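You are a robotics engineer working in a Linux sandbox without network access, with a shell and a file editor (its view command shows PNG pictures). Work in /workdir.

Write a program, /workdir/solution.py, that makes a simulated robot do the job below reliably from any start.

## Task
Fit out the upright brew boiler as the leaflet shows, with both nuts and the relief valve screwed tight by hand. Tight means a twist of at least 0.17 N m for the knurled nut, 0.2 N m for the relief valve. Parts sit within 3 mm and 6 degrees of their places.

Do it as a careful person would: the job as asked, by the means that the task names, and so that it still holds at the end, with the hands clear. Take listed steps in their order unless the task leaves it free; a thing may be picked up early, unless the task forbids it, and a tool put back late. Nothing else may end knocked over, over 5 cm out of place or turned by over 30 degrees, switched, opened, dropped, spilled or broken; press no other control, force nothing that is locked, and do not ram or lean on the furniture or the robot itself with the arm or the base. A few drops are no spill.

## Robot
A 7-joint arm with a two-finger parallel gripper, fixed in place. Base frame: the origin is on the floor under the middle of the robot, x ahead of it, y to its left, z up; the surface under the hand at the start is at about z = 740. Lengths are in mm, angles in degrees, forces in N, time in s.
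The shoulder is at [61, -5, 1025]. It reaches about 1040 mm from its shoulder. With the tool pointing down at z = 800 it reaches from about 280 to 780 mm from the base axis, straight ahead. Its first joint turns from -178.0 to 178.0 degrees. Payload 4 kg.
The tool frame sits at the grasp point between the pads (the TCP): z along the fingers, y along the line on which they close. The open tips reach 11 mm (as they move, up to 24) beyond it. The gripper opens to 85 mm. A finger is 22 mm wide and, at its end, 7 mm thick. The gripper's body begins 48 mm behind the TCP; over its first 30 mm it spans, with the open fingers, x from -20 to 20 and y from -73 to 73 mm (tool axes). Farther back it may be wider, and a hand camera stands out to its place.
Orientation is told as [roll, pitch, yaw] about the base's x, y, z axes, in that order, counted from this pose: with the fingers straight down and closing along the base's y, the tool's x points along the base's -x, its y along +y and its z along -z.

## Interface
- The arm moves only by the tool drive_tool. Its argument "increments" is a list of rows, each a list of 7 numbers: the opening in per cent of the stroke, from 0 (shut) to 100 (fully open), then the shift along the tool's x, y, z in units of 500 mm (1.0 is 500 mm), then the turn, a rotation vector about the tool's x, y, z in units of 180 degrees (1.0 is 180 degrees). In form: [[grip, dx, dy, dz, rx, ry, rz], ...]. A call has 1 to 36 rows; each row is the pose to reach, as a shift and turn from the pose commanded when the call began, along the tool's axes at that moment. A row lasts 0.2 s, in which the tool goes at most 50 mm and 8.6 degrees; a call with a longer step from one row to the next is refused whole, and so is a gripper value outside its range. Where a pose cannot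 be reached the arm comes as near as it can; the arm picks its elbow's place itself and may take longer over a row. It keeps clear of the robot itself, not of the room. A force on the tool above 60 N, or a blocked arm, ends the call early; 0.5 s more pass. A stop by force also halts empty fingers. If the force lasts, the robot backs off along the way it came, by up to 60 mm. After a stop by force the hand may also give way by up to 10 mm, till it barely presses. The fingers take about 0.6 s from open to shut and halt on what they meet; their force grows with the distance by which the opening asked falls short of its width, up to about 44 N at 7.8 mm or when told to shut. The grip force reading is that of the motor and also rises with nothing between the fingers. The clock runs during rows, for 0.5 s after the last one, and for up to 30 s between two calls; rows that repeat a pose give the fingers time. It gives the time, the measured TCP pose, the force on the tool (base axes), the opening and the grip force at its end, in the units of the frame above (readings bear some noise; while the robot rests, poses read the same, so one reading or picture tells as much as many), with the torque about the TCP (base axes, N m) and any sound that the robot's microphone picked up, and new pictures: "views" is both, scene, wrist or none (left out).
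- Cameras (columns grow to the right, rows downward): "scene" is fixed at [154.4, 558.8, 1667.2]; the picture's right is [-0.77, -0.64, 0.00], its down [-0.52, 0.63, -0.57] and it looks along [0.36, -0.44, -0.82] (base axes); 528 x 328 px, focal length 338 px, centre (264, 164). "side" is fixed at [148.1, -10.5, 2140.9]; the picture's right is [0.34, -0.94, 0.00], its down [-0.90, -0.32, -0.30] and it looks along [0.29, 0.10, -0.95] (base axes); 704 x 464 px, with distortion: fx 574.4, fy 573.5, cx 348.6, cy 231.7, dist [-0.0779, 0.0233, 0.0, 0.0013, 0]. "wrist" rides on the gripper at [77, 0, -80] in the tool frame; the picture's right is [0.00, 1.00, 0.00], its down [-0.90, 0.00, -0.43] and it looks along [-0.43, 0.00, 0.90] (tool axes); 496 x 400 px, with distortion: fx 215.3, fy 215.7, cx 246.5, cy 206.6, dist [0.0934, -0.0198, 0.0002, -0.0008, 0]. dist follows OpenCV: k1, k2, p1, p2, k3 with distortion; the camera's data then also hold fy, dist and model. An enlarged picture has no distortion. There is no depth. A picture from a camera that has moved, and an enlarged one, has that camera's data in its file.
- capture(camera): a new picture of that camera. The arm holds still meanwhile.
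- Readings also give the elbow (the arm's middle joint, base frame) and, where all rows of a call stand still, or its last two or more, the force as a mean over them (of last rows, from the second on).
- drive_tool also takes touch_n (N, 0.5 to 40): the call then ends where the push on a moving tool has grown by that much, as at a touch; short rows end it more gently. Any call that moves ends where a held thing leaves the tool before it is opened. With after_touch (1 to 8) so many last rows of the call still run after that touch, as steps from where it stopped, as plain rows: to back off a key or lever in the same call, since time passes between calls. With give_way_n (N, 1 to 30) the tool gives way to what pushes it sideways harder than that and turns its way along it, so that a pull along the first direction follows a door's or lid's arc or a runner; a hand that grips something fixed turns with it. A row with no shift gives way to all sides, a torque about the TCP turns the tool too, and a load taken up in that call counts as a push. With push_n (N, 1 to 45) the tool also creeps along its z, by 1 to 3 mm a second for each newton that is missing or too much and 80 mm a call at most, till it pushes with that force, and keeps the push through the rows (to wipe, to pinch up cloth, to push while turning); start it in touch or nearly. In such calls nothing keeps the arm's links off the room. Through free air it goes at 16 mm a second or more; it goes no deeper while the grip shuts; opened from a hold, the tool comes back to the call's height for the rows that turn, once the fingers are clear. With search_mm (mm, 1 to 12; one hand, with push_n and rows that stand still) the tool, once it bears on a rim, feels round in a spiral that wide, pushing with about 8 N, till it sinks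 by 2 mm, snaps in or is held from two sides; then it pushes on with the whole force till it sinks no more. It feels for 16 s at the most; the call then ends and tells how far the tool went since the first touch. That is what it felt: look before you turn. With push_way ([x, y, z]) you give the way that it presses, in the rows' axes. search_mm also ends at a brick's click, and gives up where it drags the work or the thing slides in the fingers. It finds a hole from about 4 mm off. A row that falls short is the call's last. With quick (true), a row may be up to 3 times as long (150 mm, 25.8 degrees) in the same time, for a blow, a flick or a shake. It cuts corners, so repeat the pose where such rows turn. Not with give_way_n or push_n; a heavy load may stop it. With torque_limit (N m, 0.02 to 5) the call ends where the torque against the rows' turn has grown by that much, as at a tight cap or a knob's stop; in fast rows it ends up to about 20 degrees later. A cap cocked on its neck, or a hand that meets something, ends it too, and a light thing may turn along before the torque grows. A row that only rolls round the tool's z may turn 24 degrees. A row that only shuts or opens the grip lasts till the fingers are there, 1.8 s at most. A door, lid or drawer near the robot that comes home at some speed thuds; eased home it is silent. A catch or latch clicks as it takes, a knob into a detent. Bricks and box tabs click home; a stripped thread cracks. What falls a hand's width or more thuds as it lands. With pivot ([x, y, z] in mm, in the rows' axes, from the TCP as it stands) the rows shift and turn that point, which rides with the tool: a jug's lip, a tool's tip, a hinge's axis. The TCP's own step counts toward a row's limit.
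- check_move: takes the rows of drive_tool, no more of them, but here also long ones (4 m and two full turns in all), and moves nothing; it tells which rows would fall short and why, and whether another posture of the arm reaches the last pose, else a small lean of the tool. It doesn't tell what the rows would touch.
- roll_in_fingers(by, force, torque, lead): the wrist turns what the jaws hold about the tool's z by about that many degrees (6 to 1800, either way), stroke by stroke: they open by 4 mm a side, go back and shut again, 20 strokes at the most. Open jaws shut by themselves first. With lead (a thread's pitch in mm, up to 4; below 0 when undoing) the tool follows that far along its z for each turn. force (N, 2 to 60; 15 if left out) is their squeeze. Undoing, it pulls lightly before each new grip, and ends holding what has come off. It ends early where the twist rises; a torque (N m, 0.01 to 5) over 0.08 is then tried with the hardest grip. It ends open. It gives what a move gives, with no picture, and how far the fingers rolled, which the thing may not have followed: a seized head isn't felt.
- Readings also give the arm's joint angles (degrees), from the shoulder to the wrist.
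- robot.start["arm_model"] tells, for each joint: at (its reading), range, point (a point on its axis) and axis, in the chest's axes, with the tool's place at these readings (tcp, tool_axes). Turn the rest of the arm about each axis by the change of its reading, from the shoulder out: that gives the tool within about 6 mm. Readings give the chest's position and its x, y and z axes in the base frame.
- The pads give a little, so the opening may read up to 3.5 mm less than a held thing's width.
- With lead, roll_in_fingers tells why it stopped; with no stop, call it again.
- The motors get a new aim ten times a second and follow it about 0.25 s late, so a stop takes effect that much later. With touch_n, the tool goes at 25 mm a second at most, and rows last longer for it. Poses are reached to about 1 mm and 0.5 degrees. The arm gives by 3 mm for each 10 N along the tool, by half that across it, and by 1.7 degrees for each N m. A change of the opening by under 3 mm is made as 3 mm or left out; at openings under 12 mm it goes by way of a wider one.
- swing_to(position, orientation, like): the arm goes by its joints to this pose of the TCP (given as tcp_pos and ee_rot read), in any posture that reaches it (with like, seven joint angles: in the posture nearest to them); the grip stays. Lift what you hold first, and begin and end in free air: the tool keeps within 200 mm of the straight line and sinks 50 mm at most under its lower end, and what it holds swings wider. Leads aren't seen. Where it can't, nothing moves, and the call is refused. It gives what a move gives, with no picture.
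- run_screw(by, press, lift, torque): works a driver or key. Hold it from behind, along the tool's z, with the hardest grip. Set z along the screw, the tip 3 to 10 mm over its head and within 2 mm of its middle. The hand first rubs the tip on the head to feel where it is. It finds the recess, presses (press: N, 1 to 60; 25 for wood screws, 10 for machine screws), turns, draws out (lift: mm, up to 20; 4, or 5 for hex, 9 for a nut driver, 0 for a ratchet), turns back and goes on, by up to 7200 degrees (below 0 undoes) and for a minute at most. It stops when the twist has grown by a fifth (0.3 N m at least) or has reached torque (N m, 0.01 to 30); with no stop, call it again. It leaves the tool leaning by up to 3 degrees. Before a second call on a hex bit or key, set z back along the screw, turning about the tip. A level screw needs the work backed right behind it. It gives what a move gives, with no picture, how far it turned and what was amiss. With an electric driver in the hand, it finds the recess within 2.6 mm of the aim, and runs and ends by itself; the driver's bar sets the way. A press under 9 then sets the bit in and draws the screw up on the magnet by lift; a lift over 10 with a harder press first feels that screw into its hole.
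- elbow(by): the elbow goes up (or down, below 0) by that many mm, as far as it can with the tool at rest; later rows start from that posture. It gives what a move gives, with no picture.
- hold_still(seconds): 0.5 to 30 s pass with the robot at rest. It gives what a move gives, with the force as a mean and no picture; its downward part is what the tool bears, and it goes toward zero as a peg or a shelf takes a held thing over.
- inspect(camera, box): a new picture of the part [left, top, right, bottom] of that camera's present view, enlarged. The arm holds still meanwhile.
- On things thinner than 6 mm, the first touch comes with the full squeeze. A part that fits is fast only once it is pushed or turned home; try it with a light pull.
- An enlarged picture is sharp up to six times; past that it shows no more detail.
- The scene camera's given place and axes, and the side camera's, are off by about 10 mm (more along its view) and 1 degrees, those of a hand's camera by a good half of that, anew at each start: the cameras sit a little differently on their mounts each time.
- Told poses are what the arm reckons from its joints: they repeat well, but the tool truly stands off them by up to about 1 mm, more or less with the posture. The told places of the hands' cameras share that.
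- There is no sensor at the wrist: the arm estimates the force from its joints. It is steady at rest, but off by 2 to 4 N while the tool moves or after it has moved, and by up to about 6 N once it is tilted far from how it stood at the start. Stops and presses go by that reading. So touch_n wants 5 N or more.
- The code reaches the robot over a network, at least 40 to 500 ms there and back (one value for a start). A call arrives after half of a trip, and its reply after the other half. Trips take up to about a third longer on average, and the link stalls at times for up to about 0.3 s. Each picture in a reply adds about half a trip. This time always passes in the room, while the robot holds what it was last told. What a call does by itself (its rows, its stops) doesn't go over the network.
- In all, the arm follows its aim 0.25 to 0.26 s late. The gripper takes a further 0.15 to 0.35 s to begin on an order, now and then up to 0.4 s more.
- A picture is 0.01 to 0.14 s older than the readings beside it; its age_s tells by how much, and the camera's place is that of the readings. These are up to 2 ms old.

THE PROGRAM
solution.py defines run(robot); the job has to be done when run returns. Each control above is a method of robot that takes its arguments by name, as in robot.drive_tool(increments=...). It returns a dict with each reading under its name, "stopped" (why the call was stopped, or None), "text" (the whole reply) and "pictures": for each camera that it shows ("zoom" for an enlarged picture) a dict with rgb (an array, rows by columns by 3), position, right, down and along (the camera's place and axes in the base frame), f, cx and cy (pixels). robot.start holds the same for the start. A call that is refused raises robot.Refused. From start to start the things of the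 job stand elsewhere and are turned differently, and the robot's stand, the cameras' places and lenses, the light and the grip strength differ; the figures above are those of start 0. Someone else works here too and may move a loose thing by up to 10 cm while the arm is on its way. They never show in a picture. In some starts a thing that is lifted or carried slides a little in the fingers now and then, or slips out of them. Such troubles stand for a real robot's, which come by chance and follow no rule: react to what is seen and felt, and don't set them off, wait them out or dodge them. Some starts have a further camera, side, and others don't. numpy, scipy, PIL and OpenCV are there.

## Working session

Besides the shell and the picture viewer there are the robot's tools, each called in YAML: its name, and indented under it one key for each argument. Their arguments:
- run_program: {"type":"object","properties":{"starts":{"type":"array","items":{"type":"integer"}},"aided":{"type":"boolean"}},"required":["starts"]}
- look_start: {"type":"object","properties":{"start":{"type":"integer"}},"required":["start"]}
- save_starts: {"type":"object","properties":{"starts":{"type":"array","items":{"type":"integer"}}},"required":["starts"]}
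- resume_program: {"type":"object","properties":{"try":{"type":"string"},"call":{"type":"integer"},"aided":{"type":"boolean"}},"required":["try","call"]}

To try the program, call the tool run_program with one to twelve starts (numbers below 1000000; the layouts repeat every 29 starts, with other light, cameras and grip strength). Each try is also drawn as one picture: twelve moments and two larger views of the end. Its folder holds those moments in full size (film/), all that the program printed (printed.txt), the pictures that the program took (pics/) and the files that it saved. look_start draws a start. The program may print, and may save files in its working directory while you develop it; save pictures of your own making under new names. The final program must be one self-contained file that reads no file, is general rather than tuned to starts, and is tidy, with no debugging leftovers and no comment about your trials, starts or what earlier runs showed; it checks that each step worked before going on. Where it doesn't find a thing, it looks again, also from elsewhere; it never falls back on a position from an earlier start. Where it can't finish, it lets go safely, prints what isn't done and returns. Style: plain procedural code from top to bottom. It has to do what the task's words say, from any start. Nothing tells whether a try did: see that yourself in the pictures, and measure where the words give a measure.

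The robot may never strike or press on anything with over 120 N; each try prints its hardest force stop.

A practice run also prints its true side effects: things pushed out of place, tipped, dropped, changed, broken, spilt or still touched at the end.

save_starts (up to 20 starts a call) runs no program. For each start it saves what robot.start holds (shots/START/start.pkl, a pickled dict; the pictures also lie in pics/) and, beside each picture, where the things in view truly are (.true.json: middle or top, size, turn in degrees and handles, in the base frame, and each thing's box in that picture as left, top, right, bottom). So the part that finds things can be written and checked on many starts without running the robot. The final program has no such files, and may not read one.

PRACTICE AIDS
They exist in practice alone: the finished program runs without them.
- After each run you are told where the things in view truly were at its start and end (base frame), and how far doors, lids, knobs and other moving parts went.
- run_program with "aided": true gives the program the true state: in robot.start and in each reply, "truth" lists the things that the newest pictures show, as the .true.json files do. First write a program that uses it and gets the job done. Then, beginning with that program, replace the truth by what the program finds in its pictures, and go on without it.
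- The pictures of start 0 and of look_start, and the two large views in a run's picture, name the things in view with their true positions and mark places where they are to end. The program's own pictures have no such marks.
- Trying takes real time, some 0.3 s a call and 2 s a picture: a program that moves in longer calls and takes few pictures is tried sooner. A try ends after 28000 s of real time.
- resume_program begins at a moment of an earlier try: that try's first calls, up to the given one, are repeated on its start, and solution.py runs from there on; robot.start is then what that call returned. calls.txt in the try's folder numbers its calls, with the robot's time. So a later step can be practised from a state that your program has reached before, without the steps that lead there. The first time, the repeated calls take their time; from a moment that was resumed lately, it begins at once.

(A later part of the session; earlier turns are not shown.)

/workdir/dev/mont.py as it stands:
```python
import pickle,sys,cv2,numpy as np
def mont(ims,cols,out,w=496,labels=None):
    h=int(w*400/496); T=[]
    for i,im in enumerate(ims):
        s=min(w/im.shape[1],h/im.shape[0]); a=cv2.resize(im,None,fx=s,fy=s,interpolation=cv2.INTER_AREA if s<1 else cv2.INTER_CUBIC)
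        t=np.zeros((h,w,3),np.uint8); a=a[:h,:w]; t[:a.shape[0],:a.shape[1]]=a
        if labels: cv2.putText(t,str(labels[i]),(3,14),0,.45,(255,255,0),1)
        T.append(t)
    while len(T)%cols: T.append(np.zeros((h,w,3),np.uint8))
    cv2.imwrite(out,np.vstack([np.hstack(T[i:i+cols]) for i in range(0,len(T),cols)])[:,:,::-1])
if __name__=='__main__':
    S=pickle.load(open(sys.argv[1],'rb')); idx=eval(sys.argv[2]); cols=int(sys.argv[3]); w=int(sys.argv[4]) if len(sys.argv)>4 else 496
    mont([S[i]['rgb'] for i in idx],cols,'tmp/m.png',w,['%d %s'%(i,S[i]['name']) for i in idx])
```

```bash
cd /workdir && cat src/4_survey.py
```

```text
# ---------------------------------------------------------------- finding things

CELL = 4.0
GROUND = np.stack(np.meshgrid(np.arange(200, 1100, CELL), np.arange(-640, 760, CELL), [TABLE + 4]), -1)[:, :, 0]
ON_BENCH = (10, 10, 0.3, 0.1, 0.1, 10)
SLIDING = np.array([6, 6, 0, 0, 0, 8])
LOOSE = (3, 3, 3, 10, 10, 10)
MOUNT_ERROR = (6, 6, 6, 0.6, 0.6, 0.6)
MOUNT_KNOWN = (0.001,) * 6
SUPPORTS = (0, 8, 16)


def ground_map(pictures, colour):
    """For each cell of the bench, the share of pictures that show a colour there; and how many show it at all."""
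    looks = [look_up(picture, picture.masks[colour], GROUND) for picture in pictures]
    count = np.sum([shown for _, shown in looks], axis=0)
    return np.sum([values & shown for values, shown in looks], axis=0) / np.maximum(count, 1), count


def map_bench(pictures):
    """Note where the bench's top lies bare, and how far it goes."""
    share, count = ground_map(pictures, "bench")
    state.bare = cv2.morphologyEx((share > 0.1).astype(np.uint8), cv2.MORPH_OPEN, np.ones((4, 4), np.uint8)) > 0
    state.covered = (count > 0) & ~state.bare
    if not state.bare.any():
        raise Trouble("the bench is not in view")
    state.bench = cv2.convexHull(GROUND[state.bare][:, :2].astype(np.float32))


def best_footprint(inside, size, yaws):
    """Where a rectangle best lies on a map, with bare bench around it: its pose and score."""
    offsets = np.arange(-60, 61) * CELL
    cells, best = np.stack(np.meshgrid(offsets, offsets, [0]), -1)[:, :, 0], (None, -1)
    for yaw in yaws:
        outside = (abs(place(spin(-yaw), cells)[..., :2]) - np.array(size) / 2).max(-1)
        inner, outer = (outside < 0) & (outside > -24), (outside > 0) & (outside < 16)
        scores = (cv2.filter2D(inside.astype(np.float32), -1, inner / inner.sum(), borderType=cv2.BORDER_CONSTANT)
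                  + cv2.filter2D(state.bare.astype(np.float32), -1, outer / outer.sum() / 2 - inner / inner.sum(),
                                 borderType=cv2.BORDER_CONSTANT))
        if scores.max() > best[1]:
            best = frame((*GROUND.reshape(-1, 3)[scores.argmax(), :2], TABLE), (0, 0, yaw)), scores.max()
    return best


def within(pose, size):
    """The cells of the bench in a rectangle."""
    return (abs(place(inv(pose), GROUND)[..., :2]) < np.array(size) / 2).all(-1)


def fitted_on(pose):
    """The fitted parts, with the boiler at a pose."""
    return {name: (PARTS[name], pose @ where) for name, where in state.fitted.items()}


def note_boiler(pose):
    state.things.update(fitted_on(pose), boiler=(BOILER, pose))


def track_boiler(pictures, reach):
    """Bring the boiler's pose up to date if it stands about where it did."""
    spread = (3, 3, 0.001, 0.001, 0.001, 3)
    pose, support = fit(BOILER, state.things["boiler"][1], pictures, spread, reach, surroundings("boiler"))
    if support > 0.55:
        note_boiler(pose)
    return support > 0.55


def find_boiler(pictures):
    """Note the boiler's pose, found by its brass nipple, its outline and its edges.

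    As long as the camera's place on the hand is uncertain, several places are tried.
    """
    rough, trials, found, told = [], [], [], state.camera
    for spot in [spot for spot in colour_spots("brass", pictures) if spot[2] > TABLE + 100][:14]:
        under = frame((*spot[:2], TABLE))
        poses = np.array([under @ spin(yaw) @ frame((-NIPPLE_X, 0, 0)) for yaw in range(0, 360, 10)])
        views = views_of(BOILER, spot, pictures)
        rough.append((*best_cover(BOILER, poses, views, SLIDING), views))
    shifts, mount = ((0,), MOUNT_KNOWN) if state.calibrated else ((-12, -6, 0, 6, 12), MOUNT_ERROR)
    for (pose, _, views), x, y in product(sorted(rough, key=lambda entry: -entry[1])[:3], shifts, shifts):
        state.camera = told @ frame((x, y, 0))
        trials.append((*best_cover(BOILER, pose[None], views, SLIDING), state.camera))
    for (pose, _, camera), turn in product(sorted(trials, key=lambda entry: -entry[1])[:4], (0, -12, 12)):
        state.camera, pose = camera, pose @ spin(turn)
        for reach in (16, 8):
            pose, support = fit(BOILER, pose, pictures, ON_BENCH, reach, fitted_on(pose).values(), mount)
        found.append((support, pose, state.camera))
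    support, pose, camera = max(found, key=lambda entry: entry[0], default=(0, None, None))
    state.camera = camera if support > 0.55 else told
    if support <= 0.55:
        raise Trouble("the boiler was not found")
    note_boiler(pose)


def find_fixtures(pictures):
    """Note the two kitting boards, the leaflet and the parts bin, as far as they are in view."""
    pale = (ground_map(pictures, "pale")[0] > 0.3) & ~state.bare & ~within(state.things["boiler"][1], (190, 160))
    for name in ("board 1", "board 2"):
        rough, score = best_footprint(pale, (170, 190), range(0, 180, 4))
        if score > 0.95:
            flat, _ = fit(BOARD, rough, pictures, ON_BENCH, 10, surroundings())
            trials = [(fit(extras, flat @ spin(turn), pictures, (0.01,) * 6, 2, surroundings())[1], model, turn)
                      for model, extras in BOARD_KINDS for turn in (0, 180)]
            _, model, turn = max(trials, key=lambda trial: trial[0])
            state.things[name] = model, flat @ spin(turn)
            pale &= ~within(flat, (200, 220))
    beyond = GROUND[..., 0] > state.things["boiler"][1][0, 3] + 100
    rough, score = best_footprint(pale & beyond, (420, 193), range(-110, -69, 2))
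    if score > 0.15:
        state.things["leaflet"] = LEAFLET, rough @ frame((0, -96, 0)) @ LEAFLET_SLOPE
    blue = (ground_map(pictures, "blue")[0] > 0.1) & ~state.bare
    count, labels = cv2.connectedComponents(blue.astype(np.uint8))
    for label in range(1, count):
        cells = GROUND[labels == label][:, :2].astype(np.float32)
        if len(cells) > 90 and on_bench(np.percentile(cells, 50, axis=0), 40):
            outline = cv2.boxPoints(cv2.minAreaRect(cells)).astype(float)
            state.things[f"bin {label}"] = shape([prism(outline, 0, 65)], 50), up(TABLE)


def resting_poses(model, spot, tilt):
    """The ways in which a part may rest at a tilt with its telling colour at a spot."""
    poses = []
    for yaw, roll in product(range(0, 360, 15 if tilt else 360), range(0, model.period or 1, 20 if tilt else 10)):
        pose = spin(yaw) @ lean(tilt) @ spin(roll)
        anchor, lowest = place(pose, model.anchor), place(pose, model.corners)[:, 2].min()
        levels = [TABLE + support - lowest for support in SUPPORTS if abs(TABLE + support - lowest + anchor[2] - spot[2]) < 20]
        poses += [frame((*(spot - anchor)[:2], z)) @ pose for z in levels + [max(spot[2] - anchor[2], TABLE - lowest)]]
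    return np.array(poses)


def footing(model, pose, things):
    """1 for a part that rests on something; less if it would float or be sunk in the bench."""
    points = place(pose, model.corners)
    lowest = points[:, 2].min() - TABLE
    return np.exp(-(max(distance(things, points, 0, lowest) - 3, -lowest - 3, 0) / 6) ** 2)


def raised_out(model, pose, things):
    """A resting part's pose, raised by the little that it seems sunk into the bench or a board."""
    points = place(pose, model.corners)
    slabs = [(BOARD, where) for other, where in things if any(other is kind for kind, _ in BOARD_KINDS)]
    return up(np.clip(-distance(slabs, points, 0, points[:, 2].min() - TABLE), 0, 3)) @ pose


def refine(model, poses, views, things, spread):
    """A part's pose by its colours and then its edges, and how sure that is (0 to 1)."""
    rough, _ = best_cover(model, poses, views, np.array(spread) / (1, 1, 1, 3, 3, 2))
    reach = round(2 + 2 * max(zoom_at(view, rough[:3, 3]) for view in views))
    pose, support = max((fit(model, rough @ spin(turn), views, spread, reach, things)
                         for turn in ((0, 20, -20) if model.period == 60 else (0,))), key=lambda entry: entry[1])
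    return pose, cover(model, pose[None], views, True)[0] * (0.3 + 0.7 * support)


def locate(model, spots, pictures, things, guess=None):
    """The likeliest pose of a part at one of the spots, or near a guess, and how sure it is."""
    trials, found = [], []
    for spot in spots:
        views = views_of(model, spot, pictures, things)
        groups = [resting_poses(model, spot, tilt) for tilt in model.tilts] + ([] if guess is None else [guess[None]])
        trials += [(cover(model, poses, views, False).max(), poses, views) for poses in groups if len(views) > 1]
    for _, poses, views in sorted(trials, key=lambda trial: -trial[0])[:7]:
        pose, sure = refine(model, poses, views, things, LOOSE)
        if model.reversible and tilt_of(pose) > 90:
            pose = pose @ frame(model.middle) @ DOWN @ frame(-model.middle)
        found.append((pose, sure * footing(model, pose, things) * (1 if tilt_of(pose) < 8 else 0.92)))
    if not found:
        return None, 0
    pose, sure = max(found, key=lambda entry: entry[1])
    if tilt_of(pose) < model.level:
        pose = frame(place(pose, model.anchor), (0, 0, yaw_of(pose))) @ frame(-np.array(model.anchor))
    return raised_out(model, pose, things), sure


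def find_part(model, pictures):
    """The likeliest pose of a part among what the known things leave unexplained, or None."""
    others = [thing for name, thing in state.things.items() if name.startswith(("leaflet", "bin"))]
    spots = [spot for spot in colour_spots(model.colour, pictures, surroundings())
             if distance(others, np.linspace((*spot[:2], TABLE), (*spot[:2], TABLE + 270), 28)) > 12]
    pose, sure = locate(model, spots[:12], pictures, surroundings())
    return pose if sure > 0.3 else None


def explain(pictures, things, sought=()):
    """Strike the known things' colours from the pictures, so that a sought thing is not mixed up with them."""
    for picture in pictures:
        spared = outline_mask(picture, sought)
        for model, pose in things:
            coloured = SimpleNamespace(bodies=[solid for solid in model.bodies if solid.colour])
            mask = outline_mask(picture, [(coloured, pose)], 5) & ~spared
            for colour in {solid.colour for solid in coloured.bodies}:
                picture.masks[colour] = picture.masks[colour] & ~mask


def find_parts(pictures, names):
    """Note where the named parts are; the large ones first, since the small ones have their colours."""
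    explain(pictures, surroundings())
    for name in sorted(names, key=lambda name: -PARTS[name].radius):
        pose = find_part(PARTS[name], pictures)
        if pose is not None:
            state.things[name] = PARTS[name], pose
            explain(pictures, [state.things[name]])


def sweep(near, far, shift):
    """Pictures of the whole bench from two rows of places, so that each spot shows from several sides."""
    stops = [(near, y + shift, -75) for y in range(-220, 461, 170)]
    stops += [(far, y - shift, -255) for y in range(400, -281, -170)]
    pictures = []
    for x, y, yaw in stops:
        travel(within_reach(frame((x, y, 1070), (0, 0, yaw + heading((x, y)) / 3)) @ DOWN))
        pictures.append(snap((68, 2, 428, 292)))
    if state.cast is None:
        balance_colours(pictures)
    return [sort_colours(picture) for picture in pictures]


def calibrate(pictures):
    """Find how the camera sits on the hand, from the boiler seen all round and from the pads."""
    pose = state.things["boiler"][1]
    top, close = place(pose, (0, 0, FLANGE_TOP)), []
    for yaw, slant in ((90, 0), (155, 22), (220, 0), (290, 22)):
        turned = spin(heading(top)) @ lean(-slant) @ spin(yaw) @ DOWN
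        travel(within_reach(frame(top - place(turned @ state.camera, (0, 0, 230))) @ turned))
        close.append(snap_at(top, 80))
    grip(55)
    own = snap_at(place(tool(), (11, 0, 0)), 45)
    own.hand = []
    pose, _ = fit(BOILER, pose, pictures + close, ON_BENCH, 12, mount=MOUNT_ERROR)
    seen, _ = max((fit(pads(own.gap), own.tool @ up(z), [own], (3, 3, 3, 0.01, 0.01, 0.01)) for z in (0, -3, 3, -6, 6)),
                  key=lambda entry: entry[1])
    state.camera = inv(seen) @ eye_of(own)
    pose, support = fit(BOILER, pose, pictures + close, ON_BENCH, 12, mount=MOUNT_ERROR, pad_pictures=[own])
    if support < 0.6:
        raise Trouble("the boiler was not seen clearly")
    state.calibrated = True
    note_boiler(pose)


def survey(wanted):
    """Look over the bench, if need be from other places too, until the wanted part is found."""
    for rows in ((490, 600, 0), (640, 430, 70), (400, 680, -60)):
        if not state.held:
            grip(STROKE)
        pictures = sweep(*rows)
        try:
            map_bench(pictures)
            if not state.calibrated:
                find_boiler(pictures)
                calibrate(pictures)
                map_bench([sort_colours(picture) for picture in pictures])
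            elif not track_boiler(pictures, 5):
                find_boiler(pictures)
        except Trouble as trouble:
            print(f"Looking again: {trouble}.")
            continue
        state.things = {name: state.things[name] for name in ("boiler", *state.fitted)}
        find_fixtures(pictures)
        find_parts(pictures, [name for name in PARTS if name not in state.fitted and not (state.held and name == wanted)])
        if state.held or wanted in state.things:
            return
    raise Trouble(f"the {wanted} was not found")


def two_pictures(point, radius, turned):
    """Close pictures of a point from two places, with the hand turned like the given pose if it can be."""
    things, goals = surroundings(), []
    outward = spin(heading(point)) @ lean(-18) @ spin(-heading(point))
    stances = [turned, outward @ turned] + [outward @ spin(heading(point) + yaw) @ DOWN for yaw in (120, 240)]
    for stance, back, (x, y) in product(stances, (85, 130), ((0, 0), (90, 0), (20, 100), (20, -100), (-80, 0))):
        goal = stance.copy()
        goal[:3, 3] = point - stance[:3, :3] @ (x, y, back + radius)
        goal = within_reach(goal)
        eye = place(goal, state.camera[:3, 3])
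        sight, (ahead, aside, away) = (eye - point) / norm(eye - point), place(inv(goal), point)
        if (len(goals) < 2 and ahead > -100 and abs(aside) < 130 and away > 60 and np.isfinite(strain(goal))
                and all(sight @ other < 0.95 for _, other in goals)
                and min(clearance(goal, state.opening, things), load_clearance(goal, things)) > 20
                and not hidden(things, point[None] + sight * radius, eye)[0]):
            goals.append((goal, sight))
    if len(goals) < 2:
        raise Trouble("there is no clear view")
    pictures = []
    for goal, _ in goals[::-1]:
        travel(goal)
        pictures.append(sort_colours(snap_at(point, radius + 20)))
    return pictures
```

```bash
cd /workdir && cat src/5_handling.py
```

```text
# ---------------------------------------------------------------- the job, part by part

def hold(height, width, depths, leans, turns=None, squeeze=STROKE):
    """Where the pads take a part: how high, across what width, how far the tips pass, at what leans and turns."""
    return SimpleNamespace(height=height, width=width, depths=depths, leans=leans, turns=turns or ALL_ROUND,
                           squeeze=squeeze)


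def step(holds, seat, entry, slack, turning=(), parent="boiler", thread=None):
    """How a part goes in.

    It is lowered by "entry" onto its seat (given in its parent's frame) and may be let go "slack" above that.
    "holds" put it in, those under "turning" only stand it up. A screwed part has a "thread".
    """
    return SimpleNamespace(holds=holds, seat=seat, entry=entry, slack=slack, turning=turning, parent=parent,
                           thread=thread)


ATTEMPTS = 6
SMALL_LEANS = (0, 6, -6, 12, -12, 18, -18)
ACROSS = {90: 0, 270: 0, 70: 0.8, 110: 0.8, 250: 0.8, 290: 0.8}
ALL_ROUND = dict.fromkeys(range(0, 360, 15), 0)
NUT_HOLDS = [hold(6, 24, (4, 2), SMALL_LEANS + (28, -28))]
NUT_TURNING = [hold(6, 24, (4, 8), (45, -45))]
NUT_THREAD = SimpleNamespace(tips=5, width=24, torque=0.17)
ELEMENT_TURNING = [hold(height, 32.5, (11, 7), (-50, -62, -75, -90, -105, 75, 90, 105)) for height in (52, 40)]
VALVE_TURNING = [hold(35, 23, (8, 5, 3.5), (-45, -60, -75, -90, -105, 60, 75, 90, 105))]
VALVE_THREAD = SimpleNamespace(tips=36, width=23, torque=0.2)
STEPS = {
    "gasket": step([hold(1.4, 54, (3.4, 2, 0.8), SMALL_LEANS, ACROSS, 3)], (PORT_X, 0, FLANGE_TOP), 33, 4.5),
    "heating element": step([hold(90.5, 54, (7, 4, 1), SMALL_LEANS, ACROSS)], (PORT_X, 0, 43.2), 92, 5,
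                            ELEMENT_TURNING),
    "first nut": step(NUT_HOLDS, (PORT_X, STUD_Y, 138), 20, 9, NUT_TURNING, thread=NUT_THREAD),
    "second nut": step(NUT_HOLDS, (PORT_X, -STUD_Y, 138), 20, 9, NUT_TURNING, thread=NUT_THREAD),
    "thermostat probe": step([hold(60, 13.8, (8, 4), SMALL_LEANS + (-45, -60))], (0, 0, 50.5), 50, 3,
                             parent="heating element"),
    "copper washer": step([hold(1.1, 24, (3.1, 2, 0.6), SMALL_LEANS, squeeze=3)], (NIPPLE_X, 0, 127.7), 20, 4.5),
    "relief valve": step([hold(35, 23, (10, 7), SMALL_LEANS)], (NIPPLE_X, 0, 129), 18, 10, VALVE_TURNING,
                         thread=VALVE_THREAD)}


def seats(name):
    """The poses in which a part is fitted."""
    seat = state.things[STEPS[name].parent][1] @ frame(STEPS[name].seat)
    return [seat @ spin(turn) for turn in range(0, 360, PARTS[name].period or 15)]


def at_seat(name, pose, seat):
    """Whether a part at a pose sits within the leaflet's measures of a seat."""
    anchor, change = PARTS[name].anchor, inv(seat) @ pose
    return (norm(place(change, anchor) - anchor) < 2.5 and tilt_of(change) < 5
            and (PARTS[name].period != 180 or abs(wrap(yaw_of(change), 180)) < 5))


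def note_fitted(name, seat):
    state.fitted[name] = inv(state.things["boiler"][1]) @ seat
    state.things[name] = PARTS[name], seat


# ---------------------------------------------------------------- choosing a grasp

def cheapest(options, extra):
    """Of (cost, option) pairs, the option that costs least with its extra cost, and that sum."""
    best, least = None, np.inf
    for cost, option in sorted(options, key=lambda entry: entry[0]):
        if cost >= least:
            break
        total = cost + extra(option)
        if total < least:
            best, least = option, total
    return best, least


def crowding(goal, gaps, things):
    """What it costs to bring the hand to a pose along its fingers: 0 with room to spare, infinite without any."""
    tips = min(clearance(goal, gap, things, 2) for gap in gaps)
    if tips < 0.2:
        return np.inf
    sides = min(clearance(goal @ up(-back), max(gaps), things, 7) for back in (6, 20, 45))
    return np.inf if sides < 1.5 else 3 * max(0, 1.4 - tips) + 0.4 * (7 - sides)


def best_target(name, grasp, width, targets, entry, slack):
    """Which of the targets suits a part in a given grasp best (its index), and at what cost."""
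    options = []
    for k, target in enumerate(targets):
        goal = up(slack) @ target @ inv(grasp)
        cost = strain(goal)
        if np.isfinite(cost):
            hover = up(entry - slack) @ goal
            options.append((cost + strain(leaned_to_reach(hover, goal[:3, 3], 6) if entry > 40 else hover), k))
    return cheapest(options, lambda k: crowding(up(slack) @ targets[k] @ inv(grasp), (width + 7,), surroundings(name)))


def parking_spots(name):
    """Bare spots of the bench that are easy to reach and have room for a part."""
    room = cv2.distanceTransform(np.pad(state.bare, 1).astype(np.uint8), cv2.DIST_L2, 3)[1:-1, 1:-1] * CELL
    for other, where in surroundings(name):
        if other.radius < 80:
            room = np.minimum(room, norm(GROUND - place(where, other.middle), axis=-1) - other.radius)
    merit = (np.minimum(room, 100) - 0.1 * abs(norm(GROUND[..., :2] - SHOULDER[:2], axis=-1) - 480)
             - 1000 * (room < PARTS[name].radius + 12))
    spots = []
    while len(spots) < 7 and merit.max() > -500:
        spots.append(GROUND.reshape(-1, 3)[merit.argmax()])
        merit = merit - 1000 * (norm(GROUND - spots[-1], axis=-1) < 90)
    return spots


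def parked(model, spots, attitude=spin):
    """Poses of a part on spots of the bench, in an attitude that is a function of a free turn."""
    targets = []
    for spot, turn in product(spots, range(0, 360, 30)):
        turned = spin(heading(spot)) @ attitude(turn)
        middle, lowest = place(turned, model.middle), place(turned, model.corners)[:, 2].min()
        targets.append(frame((*(spot - middle)[:2], TABLE - lowest)) @ turned)
    return targets


def best_grasp(name, pose, things, parking=None):
    """The best way to take a part from among the things, to fit it or else to park it in one of some poses."""
    job, options = STEPS[name], []
    if parking is None:
        holds, aim = job.holds, (seats(name), job.entry, job.slack)
    else:
        holds, aim = [*job.holds, *job.turning], (parking, 25, 1)
    for where in holds:
        for turn, tilt, depth in product(where.turns, where.leans, where.depths):
            goal = pose @ up(where.height) @ spin(turn) @ DOWN @ lean(tilt) @ up(depth - tip_reach(where.width))
            slant = tilt_of(goal @ DOWN)
            if slant < 60:
                cost = (strain(goal) + strain(within_reach(up(35) @ goal)) + abs(tilt) / 25 + slant / 60
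                        + where.depths.index(depth) / 2 + where.turns[turn] + norm(turn_of(inv(tool()) @ goal)) / 300)
                for spare in (7,) if depth < 1 else (12, 7):
                    plan = SimpleNamespace(goal=goal, hold=where, spare=spare, flat=depth < 1, parking=parking)
                    options.append((cost + (spare < 12), plan))

    def extra(plan):
        width = plan.hold.width
        if clearance(plan.goal, width + 2, [(PARTS[name], pose)], 1) < 0.1:
            return np.inf
        cost = crowding(plan.goal, (width, width + plan.spare), things)
        if np.isinf(cost):
            return cost
        return cost + best_target(name, inv(plan.goal) @ pose, width, *aim)[1]

    return cheapest(options, extra)[0]


def plan_grasp(name):
    """A grasp in which a part can be fitted; else one to stand it up, or to lay it down better; or else None.

    Where there is no room otherwise, the fingers may brush other loose parts aside.
    """
    (model, pose), spots = state.things[name], parking_spots(name)
    upright = parked(model, spots)

    def lying(turn):
        return lean(model.tilts[2]) @ spin(turn)

    for brushed in ([name], set(PARTS) - set(state.fitted)):
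        things = surroundings(*brushed)
        plan = best_grasp(name, pose, things) or best_grasp(name, pose, things, upright)
        if not plan and STEPS[name].turning:
            good = [spot for spot in spots if best_grasp(name, parked(model, [spot], lying)[0], things, upright)]
            plan = best_grasp(name, pose, things, parked(model, good, lying))
        if plan:
            return plan
    return None


# ---------------------------------------------------------------- taking a part

def look_at_part(name):
    """Measure a part's pose from close by, with the hand turned as it is likely to take it."""
    (model, pose), plan = state.things[name], plan_grasp(name)
    middle = place(pose, model.middle)
    pictures = two_pictures(middle, model.radius, plan.goal if plan else spin(heading(middle) + 180) @ DOWN)
    explain(pictures, surroundings(name), [(model, pose)])
    pose, sure = locate(model, [place(pose, model.anchor)], pictures, surroundings(name), pose)
    if sure < 0.35:
        raise Trouble(f"the {name} is no longer where it was")
    state.things[name] = model, pose


def pick(name, plan):
    """Close the fingers on a part and lift it clear. For one that lies flat, the tips first feel for the bench."""
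    model, pose = state.things[name]
    width = plan.hold.width
    grip(width + plan.spare)
    travel(within_reach(plan.goal @ up(-model.radius / 2 - 20)))
    settle(plan.goal @ up(-18))
    if glide(plan.goal @ up(5 * plan.flat), 2 if plan.flat else 4, touch_n=8):
        if norm((tool() - plan.goal)[:3, 3]) > 3.5:
            raise Trouble(f"the fingers met something on the way to the {name}")
        if not plan.flat:
            glide(up(0.5) @ tool())
    grasp = inv(tool()) @ pose
    grip(width - plan.hold.squeeze)
    if abs(state.reading["finger_gap"] - width + 0.2) > 2:
        raise Trouble(f"the fingers did not close on the {name}")
    state.held, state.width = (model, grasp), state.reading["finger_gap"]
    del state.things[name]
    rise(55 if model is PROBE else 35)


def look_at_held():
    """Measure how the held part sits in the fingers, where it may have slid or turned. False if it is not seen."""
    model, grasp = state.held
    anchor = place(tool() @ grasp, model.anchor)
    picture = snap_at(anchor, min(model.radius, 50) + 14)
    picture.hand, hand, trials = picture.hand[:1], picture.tool, []
    views, between_pads = views_of(model, anchor, [sort_colours(picture)]), (0, 0, tip_reach(state.width) - 6)
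    changes = [*product((0, 3, 5, 7, 10), (0, 9, -9, 20, -20), [0]), *product((0, 3, 6), [0], (5, -5, 10, -10))]
    for slide, swing, twist in changes:
        step = np.r_[0, 0, -slide, swing * hand[:3, 1]]
        guess = nudge(hand @ grasp, step, place(inv(grasp), between_pads)) @ spin(twist)
        pose, support = fit(model, guess, views, (1, 1, 0.7, 0.3, 0.3, 1), round(2 + 1.2 * zoom_at(picture, anchor)))
        sure = cover(model, pose[None], views, True)[0] * (0.3 + 0.7 * support)
        trials.append((sure - 0.08 * (slide != 0) - 0.08 * (swing != 0) - 0.04 * (twist != 0), pose))
    sure, pose = max(trials, key=lambda trial: trial[0])
    if sure > 0.2:
        state.held = model, inv(hand) @ pose
    return sure > 0.2


def let_go(name, spare):
    """Open the fingers, and draw them back from the part."""
    (model, grasp), state.held = state.held, None
    state.things[name] = model, tool() @ grasp
    grip(state.width + 8)
    if spare > 8:
        grip(state.width + spare)
    draw_back(22 + spare)


def park(name, poses=None):
    """Set the held part down on the bench: in one of some poses (or upright) if that can be done, else as it hangs."""
    look_at_held()
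    model, spots, hanging = PARTS[name], parking_spots(name), frame(turn=turn_of(tool() @ state.held[1]))
    as_it_hangs = parked(model, spots, lambda turn: spin(turn) @ hanging)
    for targets, slack in ((poses or parked(model, spots), 1), (as_it_hangs, 4)):
        k, _ = best_target(name, state.held[1], state.width, targets, 25, slack)
        if k is not None:
            break
    else:
        raise Trouble(f"there is no place to set the {name} down")
    travel(up(20) @ targets[k] @ inv(state.held[1]))
    look_at_held()
    goal = targets[k] @ inv(state.held[1])
    settle(up(8) @ goal)
    if not glide(up(-12) @ goal, 2, touch_n=6) or tool()[2, 3] > goal[2, 3] + 5:
        raise Trouble(f"the {name} did not come to stand")
    let_go(name, 24)


def take(name):
    """Get a part into the fingers in a way in which it can be fitted, unless it sits in its place already."""
    for _ in range(4):
        if name not in state.things:
            survey(name)
        look_at_part(name)
        for seat in seats(name):
            if at_seat(name, state.things[name][1], seat):
                note_fitted(name, seat)
                return
        plan = plan_grasp(name)
        if plan is None:
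            raise Trouble(f"the {name} cannot be grasped as it lies")
        pick(name, plan)
        if plan.parking is None:
            return
        park(name, plan.parking)
    raise Trouble(f"the {name} would not stand up")


# ---------------------------------------------------------------- fitting a part

def look_at_boiler(name, turned):
    """Measure the boiler, and the part that the named one goes into, from straight above."""
    top = place(state.things["boiler"][1], (0, 0, FLANGE_TOP))
    goal = turned.copy()
    goal[:3, 3] = top + (0, 0, 215) - turned[:3, :3] @ state.camera[:3, 3]
    while min(clearance(goal, state.opening, surroundings()), load_clearance(goal, surroundings())) < 24:
        goal = up(10) @ goal
    travel(within_reach(goal))
    pictures = [snap_at(top, 78)]
    if not track_boiler(pictures, 10):
        raise Trouble("the boiler is no longer where it was")
    parent = STEPS[name].parent
    if parent != "boiler":
        pose, _ = fit(*state.things[parent], pictures, (2, 2, 0.01, 0.01, 0.01, 2), 5, surroundings(parent, "boiler"))
        state.things[parent] = PARTS[parent], pose


def put_in(name):
    """Lower the held part until it bears on its seat, and let it go there. If it catches, look and try again."""
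    job = STEPS[name]
    for aside in ((0, 0), (0, 0), (1.2, 0), (-1.2, 0), (0, 1.2), (0, -1.2)):
        k, _ = best_target(name, state.held[1], state.width, seats(name), job.entry, job.slack)
        if k is None:
            break
        look_at_boiler(name, seats(name)[k] @ inv(state.held[1]))
        if not look_at_held():
            break
        seated = seats(name)[k] @ inv(state.held[1])
        seated = frame(place(spin(yaw_of(seated @ DOWN)), (*aside, 0))) @ seated
        heights = np.linspace(job.entry, -7, min(37, round(job.entry / 2.4) + 4))
        way = [leaned_to_reach(up(height) @ seated, seated[:3, 3], 6) for height in heights]
        travel(way[0])
        settle(way[0])
        if drive(way[1:], touch_n=6) and tool()[2, 3] < seated[2, 3] + job.slack:
            let_go(name, 8)
            note_fitted(name, seats(name)[k])
            return
        drive([pose for pose in way[::-3] if pose[2, 3] > tool()[2, 3]] + [way[0]])
    park(name)
    raise Trouble(f"the {name} would not go in")


def tighten(name):
    """Screw a part down with the wrist, until it twists back with somewhat more than the torque that it needs."""
    thread, seat = STEPS[name].thread, seats(name)[0][:3, 3]
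    tips = seat + (0, 0, thread.tips)
    start = frame(tips, (0, 0, heading(seat) + 270)) @ DOWN @ up(-tip_reach(thread.width))
    start = leaned_to_reach(start, tips + (0, 0, 4), 10)
    grip(thread.width + 9)
    travel(within_reach(start @ up(-25)))
    for _ in range(3):
        settle(start)
        grip(thread.width - 3)
        if abs(state.reading["finger_gap"] - thread.width) > 2:
            del state.fitted[name]
            raise Trouble(f"the {name} is not on its thread")
        state.reading = state.robot.roll_in_fingers(by=1080, force=15, torque=thread.torque + 0.06, lead=1)
        state.opening, stopped = state.reading["finger_gap"], state.reading["stopped"]
        if stopped and "asked" in stopped:
            draw_back(30)
            return
        if stopped:
            raise Trouble(stopped)
        rolled = wrap(yaw_of(inv(start) @ tool()) - 90) + 90
        drive([tool() @ spin(-angle) for angle in np.linspace(0, rolled, 10)[1:]])
    raise Trouble(f"the {name} does not get tight")


def check(name):
    """See that a part sits in its place, by its edges and its colours."""
    model, seat = state.things[name]
    outward = heading(seat[:3, 3]) + 180
    turned = spin(outward + np.clip(wrap(yaw_of(tool() @ DOWN) - outward), -100, 100)) @ DOWN
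    pictures = two_pictures(place(seat, model.anchor), min(model.radius, 50), turned)
    pose, support = fit(model, seat, pictures, (3, 3, 3, 3, 3, 6), 12, surroundings(name))
    looks = [look_up(picture, np.any([picture.masks[colour] for colour in model.palette], axis=0),
                     place(pose, model.skin)) for picture in pictures]
    coloured = np.concatenate([values[shown] for values, shown in looks] + [[0]]).mean()
    if support < 0.48 or coloured < 0.5 or not at_seat(name, pose, seat):
        if not STEPS[name].thread:
            del state.fitted[name]
        raise Trouble(f"the {name} is not seen in its place")


# ---------------------------------------------------------------- the whole job

def recover():
    """Get the hand clear after a mishap."""
    if not state.held:
        grip(state.reading["finger_gap"] + 10)
    rise(100 if state.held else 60)
    joints = state.reading["joint angles"]
    if abs(joints[2]) > 120 or joints[5] < 0:
        rise(max(0, 1000 - tool()[2, 3]))
        unwind()


def install(name):
    """Do one step of the leaflet, looking at everything anew after each mishap. True if it is seen to be done."""
    for attempt in range(ATTEMPTS):
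        try:
            if attempt:
                recover()
                survey(name)
            if name not in state.fitted and not state.held:
                take(name)
            if state.held:
                put_in(name)
            if STEPS[name].thread:
                tighten(name)
            check(name)
            return True
        except Trouble as trouble:
            print(f"Trouble with the {name}: {trouble}.")
    return False


def leave(name):
    """Set down what the hand still holds, and get it clear of everything."""
    for _ in range(3):
        try:
            recover()
            if state.held:
                park(name)
            return
        except Trouble as trouble:
            print(f"Trouble in clearing the hand: {trouble}.")
    if state.held:
        glide(up(TABLE - tool()[2, 3]) @ tool(), 4, touch_n=8)
        let_go(name, 24)


def run(robot):
    vars(state).update(robot=robot, reading=robot.start, lens=robot.start["pictures"]["wrist"], calibrated=False,
                       cast=None, opening=STROKE, held=None, width=0, things={}, fitted={})
    state.camera = told_mount(state.lens)
    unwind()
    undone = list(STEPS)
    for name in STEPS:
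        if install(name):
            undone.remove(name)
        elif name not in state.fitted:
            break
    leave(name)
    print(f"Not done: {', '.join(undone)}." if undone else "The boiler is fitted out.")
```

```bash
cd /workdir && cat dev/hook_log.py dev/lg.sh dev/sim0.py dev/h.py
```

```text
# ======== dev hook
import pickle, traceback, time as _time
np.set_printoptions(precision=1, suppress=True, linewidth=200)
CAMERA = frame((77, 0, -80)) @ lean(-25.46) @ spin(90)
GUARD = 1700; LOG = open('log.txt', 'w'); PICS = []; EVENTS = []; DEPTH = [0]; TRUTH = {}; CALLS = [0]
def log(*a):
    LOG.write('%6.1f #%d ' % (state.reading['t'] if hasattr(state, 'reading') else 0, CALLS[0]) + '  ' * DEPTH[0] + ' '.join(str(x) for x in a) + '\n'); LOG.flush()
def _sh(pose, model=None):
    if pose is None: return 'None'
    return '%s yaw %.1f tilt %.1f' % (place(pose, model.middle if model else (0, 0, 0)), yaw_of(pose), tilt_of(pose))
def _nm(model):
    return next((n for n, m in [*PARTS.items(), ('boiler', BOILER)] if m is model), '?')
def _truth(name):
    return [(t['centre'], t.get('yaw'), t.get('tilt')) for t in TRUTH.get('last', []) if name.split()[-1] in t['name']]
class _Robot:
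    def __init__(s, r): s.r = r; s.start = r.start; s.Refused = r.Refused
    def __getattr__(s, k):
        f = getattr(s.r, k)
        def call(**kw):
            r = f(**kw); CALLS[0] += 1
            if r.get('t', 0) > GUARD or CALLS[0] > 2000: raise KeyboardInterrupt('time guard')
            if r.get('truth'): TRUTH['last'] = r['truth']
            if k == 'drive_tool':
                lim = {a: b for a, b in kw.items() if a != 'increments'}
                log('. drive n=%d g=%.1f' % (len(kw['increments']), kw['increments'][-1][0] * .85), lim or '', '->', r['tcp_pos'], r['ee_rot'], 'gap', r['finger_gap'], 'F', r['force'], 'T', r['wrist_torque'], 'q', np.round(r['joint angles']).astype(int), r['stopped'] or '', [l for l in r['text'].split('\n') if 'ound' in l or 'reach' in l] or '')
            elif k != 'inspect': log('. ' + k, kw, r.get('tcp_pos'), r.get('ee_rot'), r.get('joint angles'), 'F', r.get('force'), r.get('stopped'), r.get('fingers rolled', ''), r.get('strokes', ''), [l for l in r['text'].split('\n') if 'ound' in l] or '')
            elif not PICS: log('inspect keys', list(r))
            return r
        return call
def _wrap(fname, before=None, after=None):
    f = globals()[fname]
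    def g(*a, **k):
        if before is not None: log('>', fname, before(*a, **k))
        DEPTH[0] += 1; t0 = _time.process_time()
        try: r = f(*a, **k)
        finally: DEPTH[0] -= 1
        if after: log('<', fname, after(r, *a, **k), 'cpu %.1f' % (_time.process_time() - t0))
        return r
    globals()[fname] = g
_snap = snap
def snap(box):
    p = _snap(box)
    p.id = len(PICS)
    PICS.append(dict(jpg=cv2.imencode('.jpg', p.rgb.astype(np.uint8), [1, 97])[1], f=p.f, centre=p.centre, size=p.size, tool=p.tool.copy(), gap=p.gap, id=p.id,
                     held=state.held and (_nm(state.held[0]), state.held[1]), truth=TRUTH.get('last'), camera=state.camera, cast=state.cast,
                     things={n: (next((i for i, k in enumerate(BOARD_KINDS) if k[0] is m), None) if n.startswith('board') else m.bodies[0].outline if n.startswith('bin') else None, w) for n, (m, w) in state.things.items()}))
    log('snap', p.id)
    return p
_first = lambda *a, **k: a[0] if a and isinstance(a[0], str) else ''
for _n in 'install take put_in tighten check recover park pick'.split():
    if _n in globals(): _wrap(_n, _first)
_wrap('survey', _first, lambda r, *a: '\n' + ''.join('        %s %s\n' % (n, _sh(w, m)) for n, (m, w) in state.things.items()) + ' cam %s %s' % ((inv(CAMERA) @ state.camera)[:3, 3], turn_of(inv(CAMERA) @ state.camera).round(2).tolist()))
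_wrap('locate', None, lambda r, m, *a: '%s %s sure %.2f truth %s' % (_nm(m), _sh(r[0], m), r[1], _truth(_nm(m))))
_wrap('track_boiler', None, lambda r, *a: '%s %s truth %s' % (r, _sh(state.things['boiler'][1]), _truth('boiler')))
_wrap('plan_grasp', None, lambda r, n: '%s parking %s slant %.0f goal %s spare %d flat %d' % (n, r.parking and 'tilt %.0f' % tilt_of(r.parking[0]), tilt_of(r.goal @ DOWN), r.goal[:3, 3], r.spare, r.flat) if r else 'NONE')
_fit = fit
def fit(model, pose, pictures, spread, *a, **k):
    r = _fit(model, pose, pictures, spread, *a, **k)
    if len(pictures) <= 2 and traceback.extract_stack()[-2].name not in ('<genexpr>', 'refine', 'look_at_held'):
        d = inv(pose) @ r[0]; log('fit', _nm(model), _sh(r[0], model), 'moved', d[:3, 3], turn_of(d), 'support %.2f' % r[1])
    return r
_wrap('refine', None, None)
_lah = look_at_held
def look_at_held(*a):
    g = state.held[1]; ok = _lah(*a); d = state.held[1] @ inv(g); m = state.held[0]
    log('held moved', ok, place(state.held[1], m.anchor) - place(g, m.anchor), turn_of(d), 'world', _sh(tool() @ state.held[1], m), 'truth', _truth(_nm(m)))
    return ok
_print = print
def print(*a):
    log('PRINT', *a); _print('%.0f' % state.reading['t'], *a)
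_run = run
def run(robot):
    try: _run(_Robot(robot))
    except BaseException: log(traceback.format_exc()); _print(traceback.format_exc()[-900:])
    finally:
        log('END cpu %.0f' % _time.process_time())
        pickle.dump(dict(pics=PICS, bare=getattr(state, 'bare', None), bench=getattr(state, 'bench', None)), open('data.pkl', 'wb'))
#!/bin/bash
# lg.sh run from-pattern [n]: compact log
sed -n "/$2/,\$p" runs/$1/log.txt | sed -E 's/\. drive //; s/the torque grew.*/TQ/; s/stopped in //; s/the force on the tool changed.*/TOUCH/; s/ T \[[^]]*\]//; s/ q \[[^]]*\]//' | head -${3:-60} | cut -c1-${4:-210}
# planner-only dry run on the saved layouts, with a kinematic stand-in for the robot
exec(open('/workdir/dev/h.py').read())
import json,traceback
class Fake:
    Refused=type('Refused',(Exception,),{})
    def __init__(s): s.T=frame((450,100,1080),(0,0,-90))@DOWN; s.t=0; s.gap=85.; s.q7=posture(s.T).roll
    def read(s): return dict(tcp_pos=s.T[:3,3].copy(),ee_rot=Rotation.from_matrix((s.T@inv(DOWN))[:3,:3]).as_euler('xyz',degrees=True),finger_gap=s.gap,stopped=None,text='',wrist_torque=[0,0,0],**{'joint angles':[0]*6+[s.q7]})
    def drive_tool(s,increments,**k):
        T0=s.T; last=T0
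        for r in increments:
            T=T0@frame(np.array(r[1:4])*500,np.array(r[4:])*180); d=inv(last)@T; w=turn_of(d)
            assert norm(d[:3,3])<=50 and (norm(w)<=8.6 or (norm(w[:2])<.01 and abs(w[2])<=24)),(d[:3,3],w)
            a=posture(T); s.q7+=wrap(a.roll-s.q7); assert abs(s.q7)<176 and 255<a.reach<728,(s.q7,a.reach); last=T; s.t+=.2
        who=[f.name for f in traceback.extract_stack()]; s.T=up(12 if 'park' in who else 7)@last if k.get('touch_n')==6 else up(5)@last if FLAT[0] and k.get('touch_n')==8 else last; s.t+=.7; s.gap=max(increments[-1][0]*.85,s.width); r=s.read()
        if k.get('touch_n')==6: r['stopped']='asked'
        return r
    def roll_in_fingers(s,**k):
        s.calls+=1; a=180 if s.calls<2 else 110; s.T=s.T@frame((0,0,3),(0,0,a)); s.q7-=a; assert abs(s.q7)<150,s.q7; s.gap=s.width+11; r=s.read()
        if s.calls==2: r['stopped']='asked'; L.append('[%.1f]'%tilt_of(s.T@DOWN))
        return r
def layout(s):
    T={}
    for f in glob.glob('/workdir/shots/%d/pics/*.true.json'%s):
        d=json.load(open(f))
        if isinstance(d,dict): d=d.get('things') or d.get('truth') or list(d.values())[0]
        for t in d: T[(t['name'],tuple(t['centre']))]=t
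    return list(T.values())
snap=snap_at=lambda *a:SimpleNamespace(gap=55,tool=tool()); sort_colours=lambda p:p; explain=lambda *a:None; look_at_held=lambda:True; FLAT=[0]; track_boiler=lambda *a:True
locate=lambda m,sp,p,th,g:(g,1); fit=lambda m,p,*a,**k:(p,1)
_pick=pick
def pick(name,plan):
    FLAT[0]=plan.flat; R.width=plan.hold.width-.5; _pick(name,plan)
    g=inv(state.held[1]); L.append('%s(a%.0f s%.0f)'%(name.split()[-1][:4]+'*'*(plan.spare<12),tilt_of(g@DOWN),tilt_of(plan.goal@DOWN)))
def scene(s,rng):
    L=layout(s); g=lambda n:[t for t in L if n in t['name']]; th={}
    b=g('boiler')[0]; th['boiler']=BOILER,tpose(b)
    if rng.random()<FLIP: th['boiler']=BOILER,tpose(b)@spin(rng.uniform(0,360))
    th['leaflet']=LEAFLET,frame((b['centre'][0]+233,b['centre'][1]+rng.uniform(-80,80),TABLE),(0,0,-88))@frame((0,-96,0))@LEAFLET_SLOPE
    if distance([th['leaflet']],np.linspace(np.r_[g('element')[0]['centre'][:2],740],np.r_[g('element')[0]['centre'][:2],840],9))<50: del th['leaflet']
    p,k=g('probe')[0],g('gasket')[0]
    th['board 1']=BOARD_KINDS[0][0],tpose(p)@frame((50,-45,0)); th['board 2']=BOARD_KINDS[1][0],tpose(k)@frame((45,-45,0))
    th['gasket']=GASKET,tpose(k)@up(16); th['thermostat probe']=PROBE,tpose(p)@up(12.4); th['copper washer']=WASHER,tpose(g('washer')[0])@up(16)
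    for n,t in [('heating element',g('element')[0]),('relief valve',g('valve')[0]),('first nut',g('nut')[0]),('second nut',g('nut')[1])]:
        m=PARTS[n]; mid=np.array([0,0,50.5]) if m is ELEMENT else m.middle; opts=[]
        for a in rng.permutation(72)*5 if t['tilt'] else [t['yaw']]:
            P=frame(t['centre'],(0,0,a))@lean(t['tilt'])@spin(rng.choice([66,114]) if m is ELEMENT and t['tilt'] else 0)@frame(-mid)
            opts.append((min(-1.5,distance(list(th.values()),place(P,m.corners))),P))
        th[n]=m,max(opts,key=lambda o:o[0])[1]
    return th
_travel=travel
def travel(goal):
    global GOAL
    GOAL=goal; _travel(goal)
GOAL=None
seed=int(sys.argv[2]) if len(sys.argv)>2 else 0; FLIP=.0 if seed==0 else 1
for s in eval(sys.argv[1]):
    rng=np.random.default_rng(s+100*seed); R=Fake(); R.width=0; L=[]; t0=time.time()
    vars(state).update(robot=R,reading=R.read(),camera=CAMERA,opening=85.,held=None,width=0,things=scene(s,rng),fitted={})
    b=state.things['boiler'][1]; state.bare=(GROUND[...,0]>b[0,3]-280)&(GROUND[...,0]<b[0,3]+135)&(abs(GROUND[...,1]-b[1,3]-60)<540)
    for n,z in (('boiler',(180,150)),('board 1',(175,195)),('board 2',(175,195))): state.bare&=~within(state.things[n][1],z)
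    try:
        keep=dict(state.things); state.things={}; state.cast=0
        for rows in ((490, 600, 0), (640, 430, 70), (400, 680, -60))[:1+2*(seed==7)]: sweep(*rows)
        state.things={'boiler':keep['boiler']}; calibrate([]); state.things=keep
        for name in STEPS:
            take(name); put_in(name)
            if STEPS[name].thread:
                R.width=STEPS[name].thread.width; R.calls=0; tighten(name); R.width=0
            m,seat=state.things[name]; o=heading(seat[:3,3])+180; two_pictures(place(seat,m.anchor),min(m.radius,50),spin(o+np.clip(wrap(yaw_of(tool()@DOWN)-o),-100,100))@DOWN)
    except (Trouble,AssertionError) as e: L.append('FAIL %s %r @%s'%(name,e,[f.name for f in traceback.extract_tb(e.__traceback__)][1:]))
    pickle.dump((state.things,state.bare,R.T,GOAL,state.held,R.gap),open('tmp/fail%d.pkl'%s,'wb'))
    print(s,'%.0fs cpu %.0f'%(R.t,time.time()-t0),' '.join(L),flush=True)
import glob,pickle,sys,time
sys.path.insert(0,'/workdir/dev')
from mont import mont
for _f in sorted(glob.glob('/workdir/src/*.py')): exec(compile(open(_f).read(),_f,'exec'))
CAMERA = frame((77, 0, -80)) @ lean(-25.46) @ spin(90)
np.set_printoptions(precision=2,suppress=True,linewidth=170)
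def revive(p):
    if hasattr(p,'jpg'): p.rgb=cv2.imdecode(p.jpg,1)
    rgb=p.rgb=p.rgb.astype(np.float32); smooth=np.log(cv2.GaussianBlur(rgb,(0,0),0.8)+8)
    p.logs=cv2.GaussianBlur(np.log(rgb+25),(0,0),0.8); p.tint=smooth[...,:2]-smooth[...,1:]
    if not hasattr(p,'hand'): p.hand=[(fingers(p.gap),p.tool)]
    return p
def load(s,run='008'):
    D=pickle.load(open('/workdir/runs/%s_start%d/data.pkl'%(run,s),'rb'))
    for k,v in D.items():
        if k=='truth': continue
        for p in (v if isinstance(v,list) else [v]): revive(p)
    state.camera=CAMERA.copy(); state.things={}; state.fitted={}; balance_colours(D['sweep'])
    for k,v in D.items():
        if k=='truth': continue
        for p in (v if isinstance(v,list) else [v]): sort_colours(p)
    return D
def tpose(t): return frame((t['centre'][0],t['centre'][1],TABLE),(0,0,t['yaw']))
def overlay(p,things,scale=2,gain=1.,crop=None):
    im=cv2.resize(np.clip(p.rgb*gain,0,255).astype(np.uint8),None,fx=scale,fy=scale,interpolation=cv2.INTER_CUBIC); eye=eye_of(p); U=[]
    for model,pose in things:
        sight=place(inv(pose),eye[:3,3])-model.edges[:,:3]
        one,other=(sight*model.edges[:,6:9]).sum(1)>0,(sight*model.edges[:,9:12]).sum(1)>0
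        e=model.edges[(one!=other)|(one&(model.edges[:,12]>0))]; P=place(pose,e[:,:3]); P=P[~hidden(things,P,eye[:3,3])]
        for u in (pixels(p,P)+.5)*scale-.5:
            if abs(u).max()<5000: cv2.circle(im,(int(round(u[0])),int(round(u[1]))),1 if scale>1 else 0,(255,0,255),-1); U.append(u)
    if crop and U:
        U=np.array(U); a=np.maximum(U.min(0)-crop,0).astype(int); b=(U.max(0)+crop).astype(int); c=im[a[1]:b[1],a[0]:b[0]]
        if c.size: im=c
    return im
def show(pose,model=None):
    c=place(pose,model.middle if model else (0,0,0)); return '%s yaw %.1f tilt %.1f'%(np.round(c,1),yaw_of(pose),tilt_of(pose))
def delta():
    d=inv(CAMERA)@state.camera; return np.r_[d[:3,3],turn_of(d)]
def things_of(d):
    th={}
    for n,(x,w) in d['things'].items():
        th[n]=(PARTS[n] if n in PARTS else BOILER if n=='boiler' else LEAFLET if n=='leaflet' else BOARD_KINDS[x][0] if n.startswith('board') else shape([prism(x,0,65)],50)),w
    return th
def run_data(run):
    D=pickle.load(open('/workdir/runs/%s/data.pkl'%run,'rb')); state.bare=D['bare']; state.bench=D['bench']; state.fitted={}; state.held=None
    state.cast=D['pics'][-1]['cast']; return D
def pic(D,i,setup=True):
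    d=D['pics'][i]; p=SimpleNamespace(**d); p.hand=[(fingers(p.gap),p.tool)]+([(PARTS[d['held'][0]],p.tool@d['held'][1])] if d['held'] else [])
    if setup: state.camera=d['camera']; state.things=things_of(d)
    return sort_colours(revive(p))
def masks_img(p):
    im=np.zeros(p.rgb.shape,np.uint8)
    for c,v in dict(red=(255,0,0),copper=(200,100,40),brass=(230,220,60),green=(0,140,0),bench=(60,110,110),blue=(0,0,255),pale=(200,200,200)).items(): im[p.masks[c]]=v
    return im
def save(ims,name='tmp/m.png',cols=3,h=420):
    ims=[cv2.resize(i,(int(i.shape[1]*h/i.shape[0]),h),interpolation=cv2.INTER_AREA) for i in ims]; w=max(i.shape[1] for i in ims)
    ims=[np.pad(i,((0,2),(0,w-i.shape[1]+2),(0,0))) for i in ims]; ims+=[ims[0]*0]*(-len(ims)%cols)
    cv2.imwrite(name,np.vstack([np.hstack(ims[k:k+cols]) for k in range(0,len(ims),cols)])[...,::-1])
```

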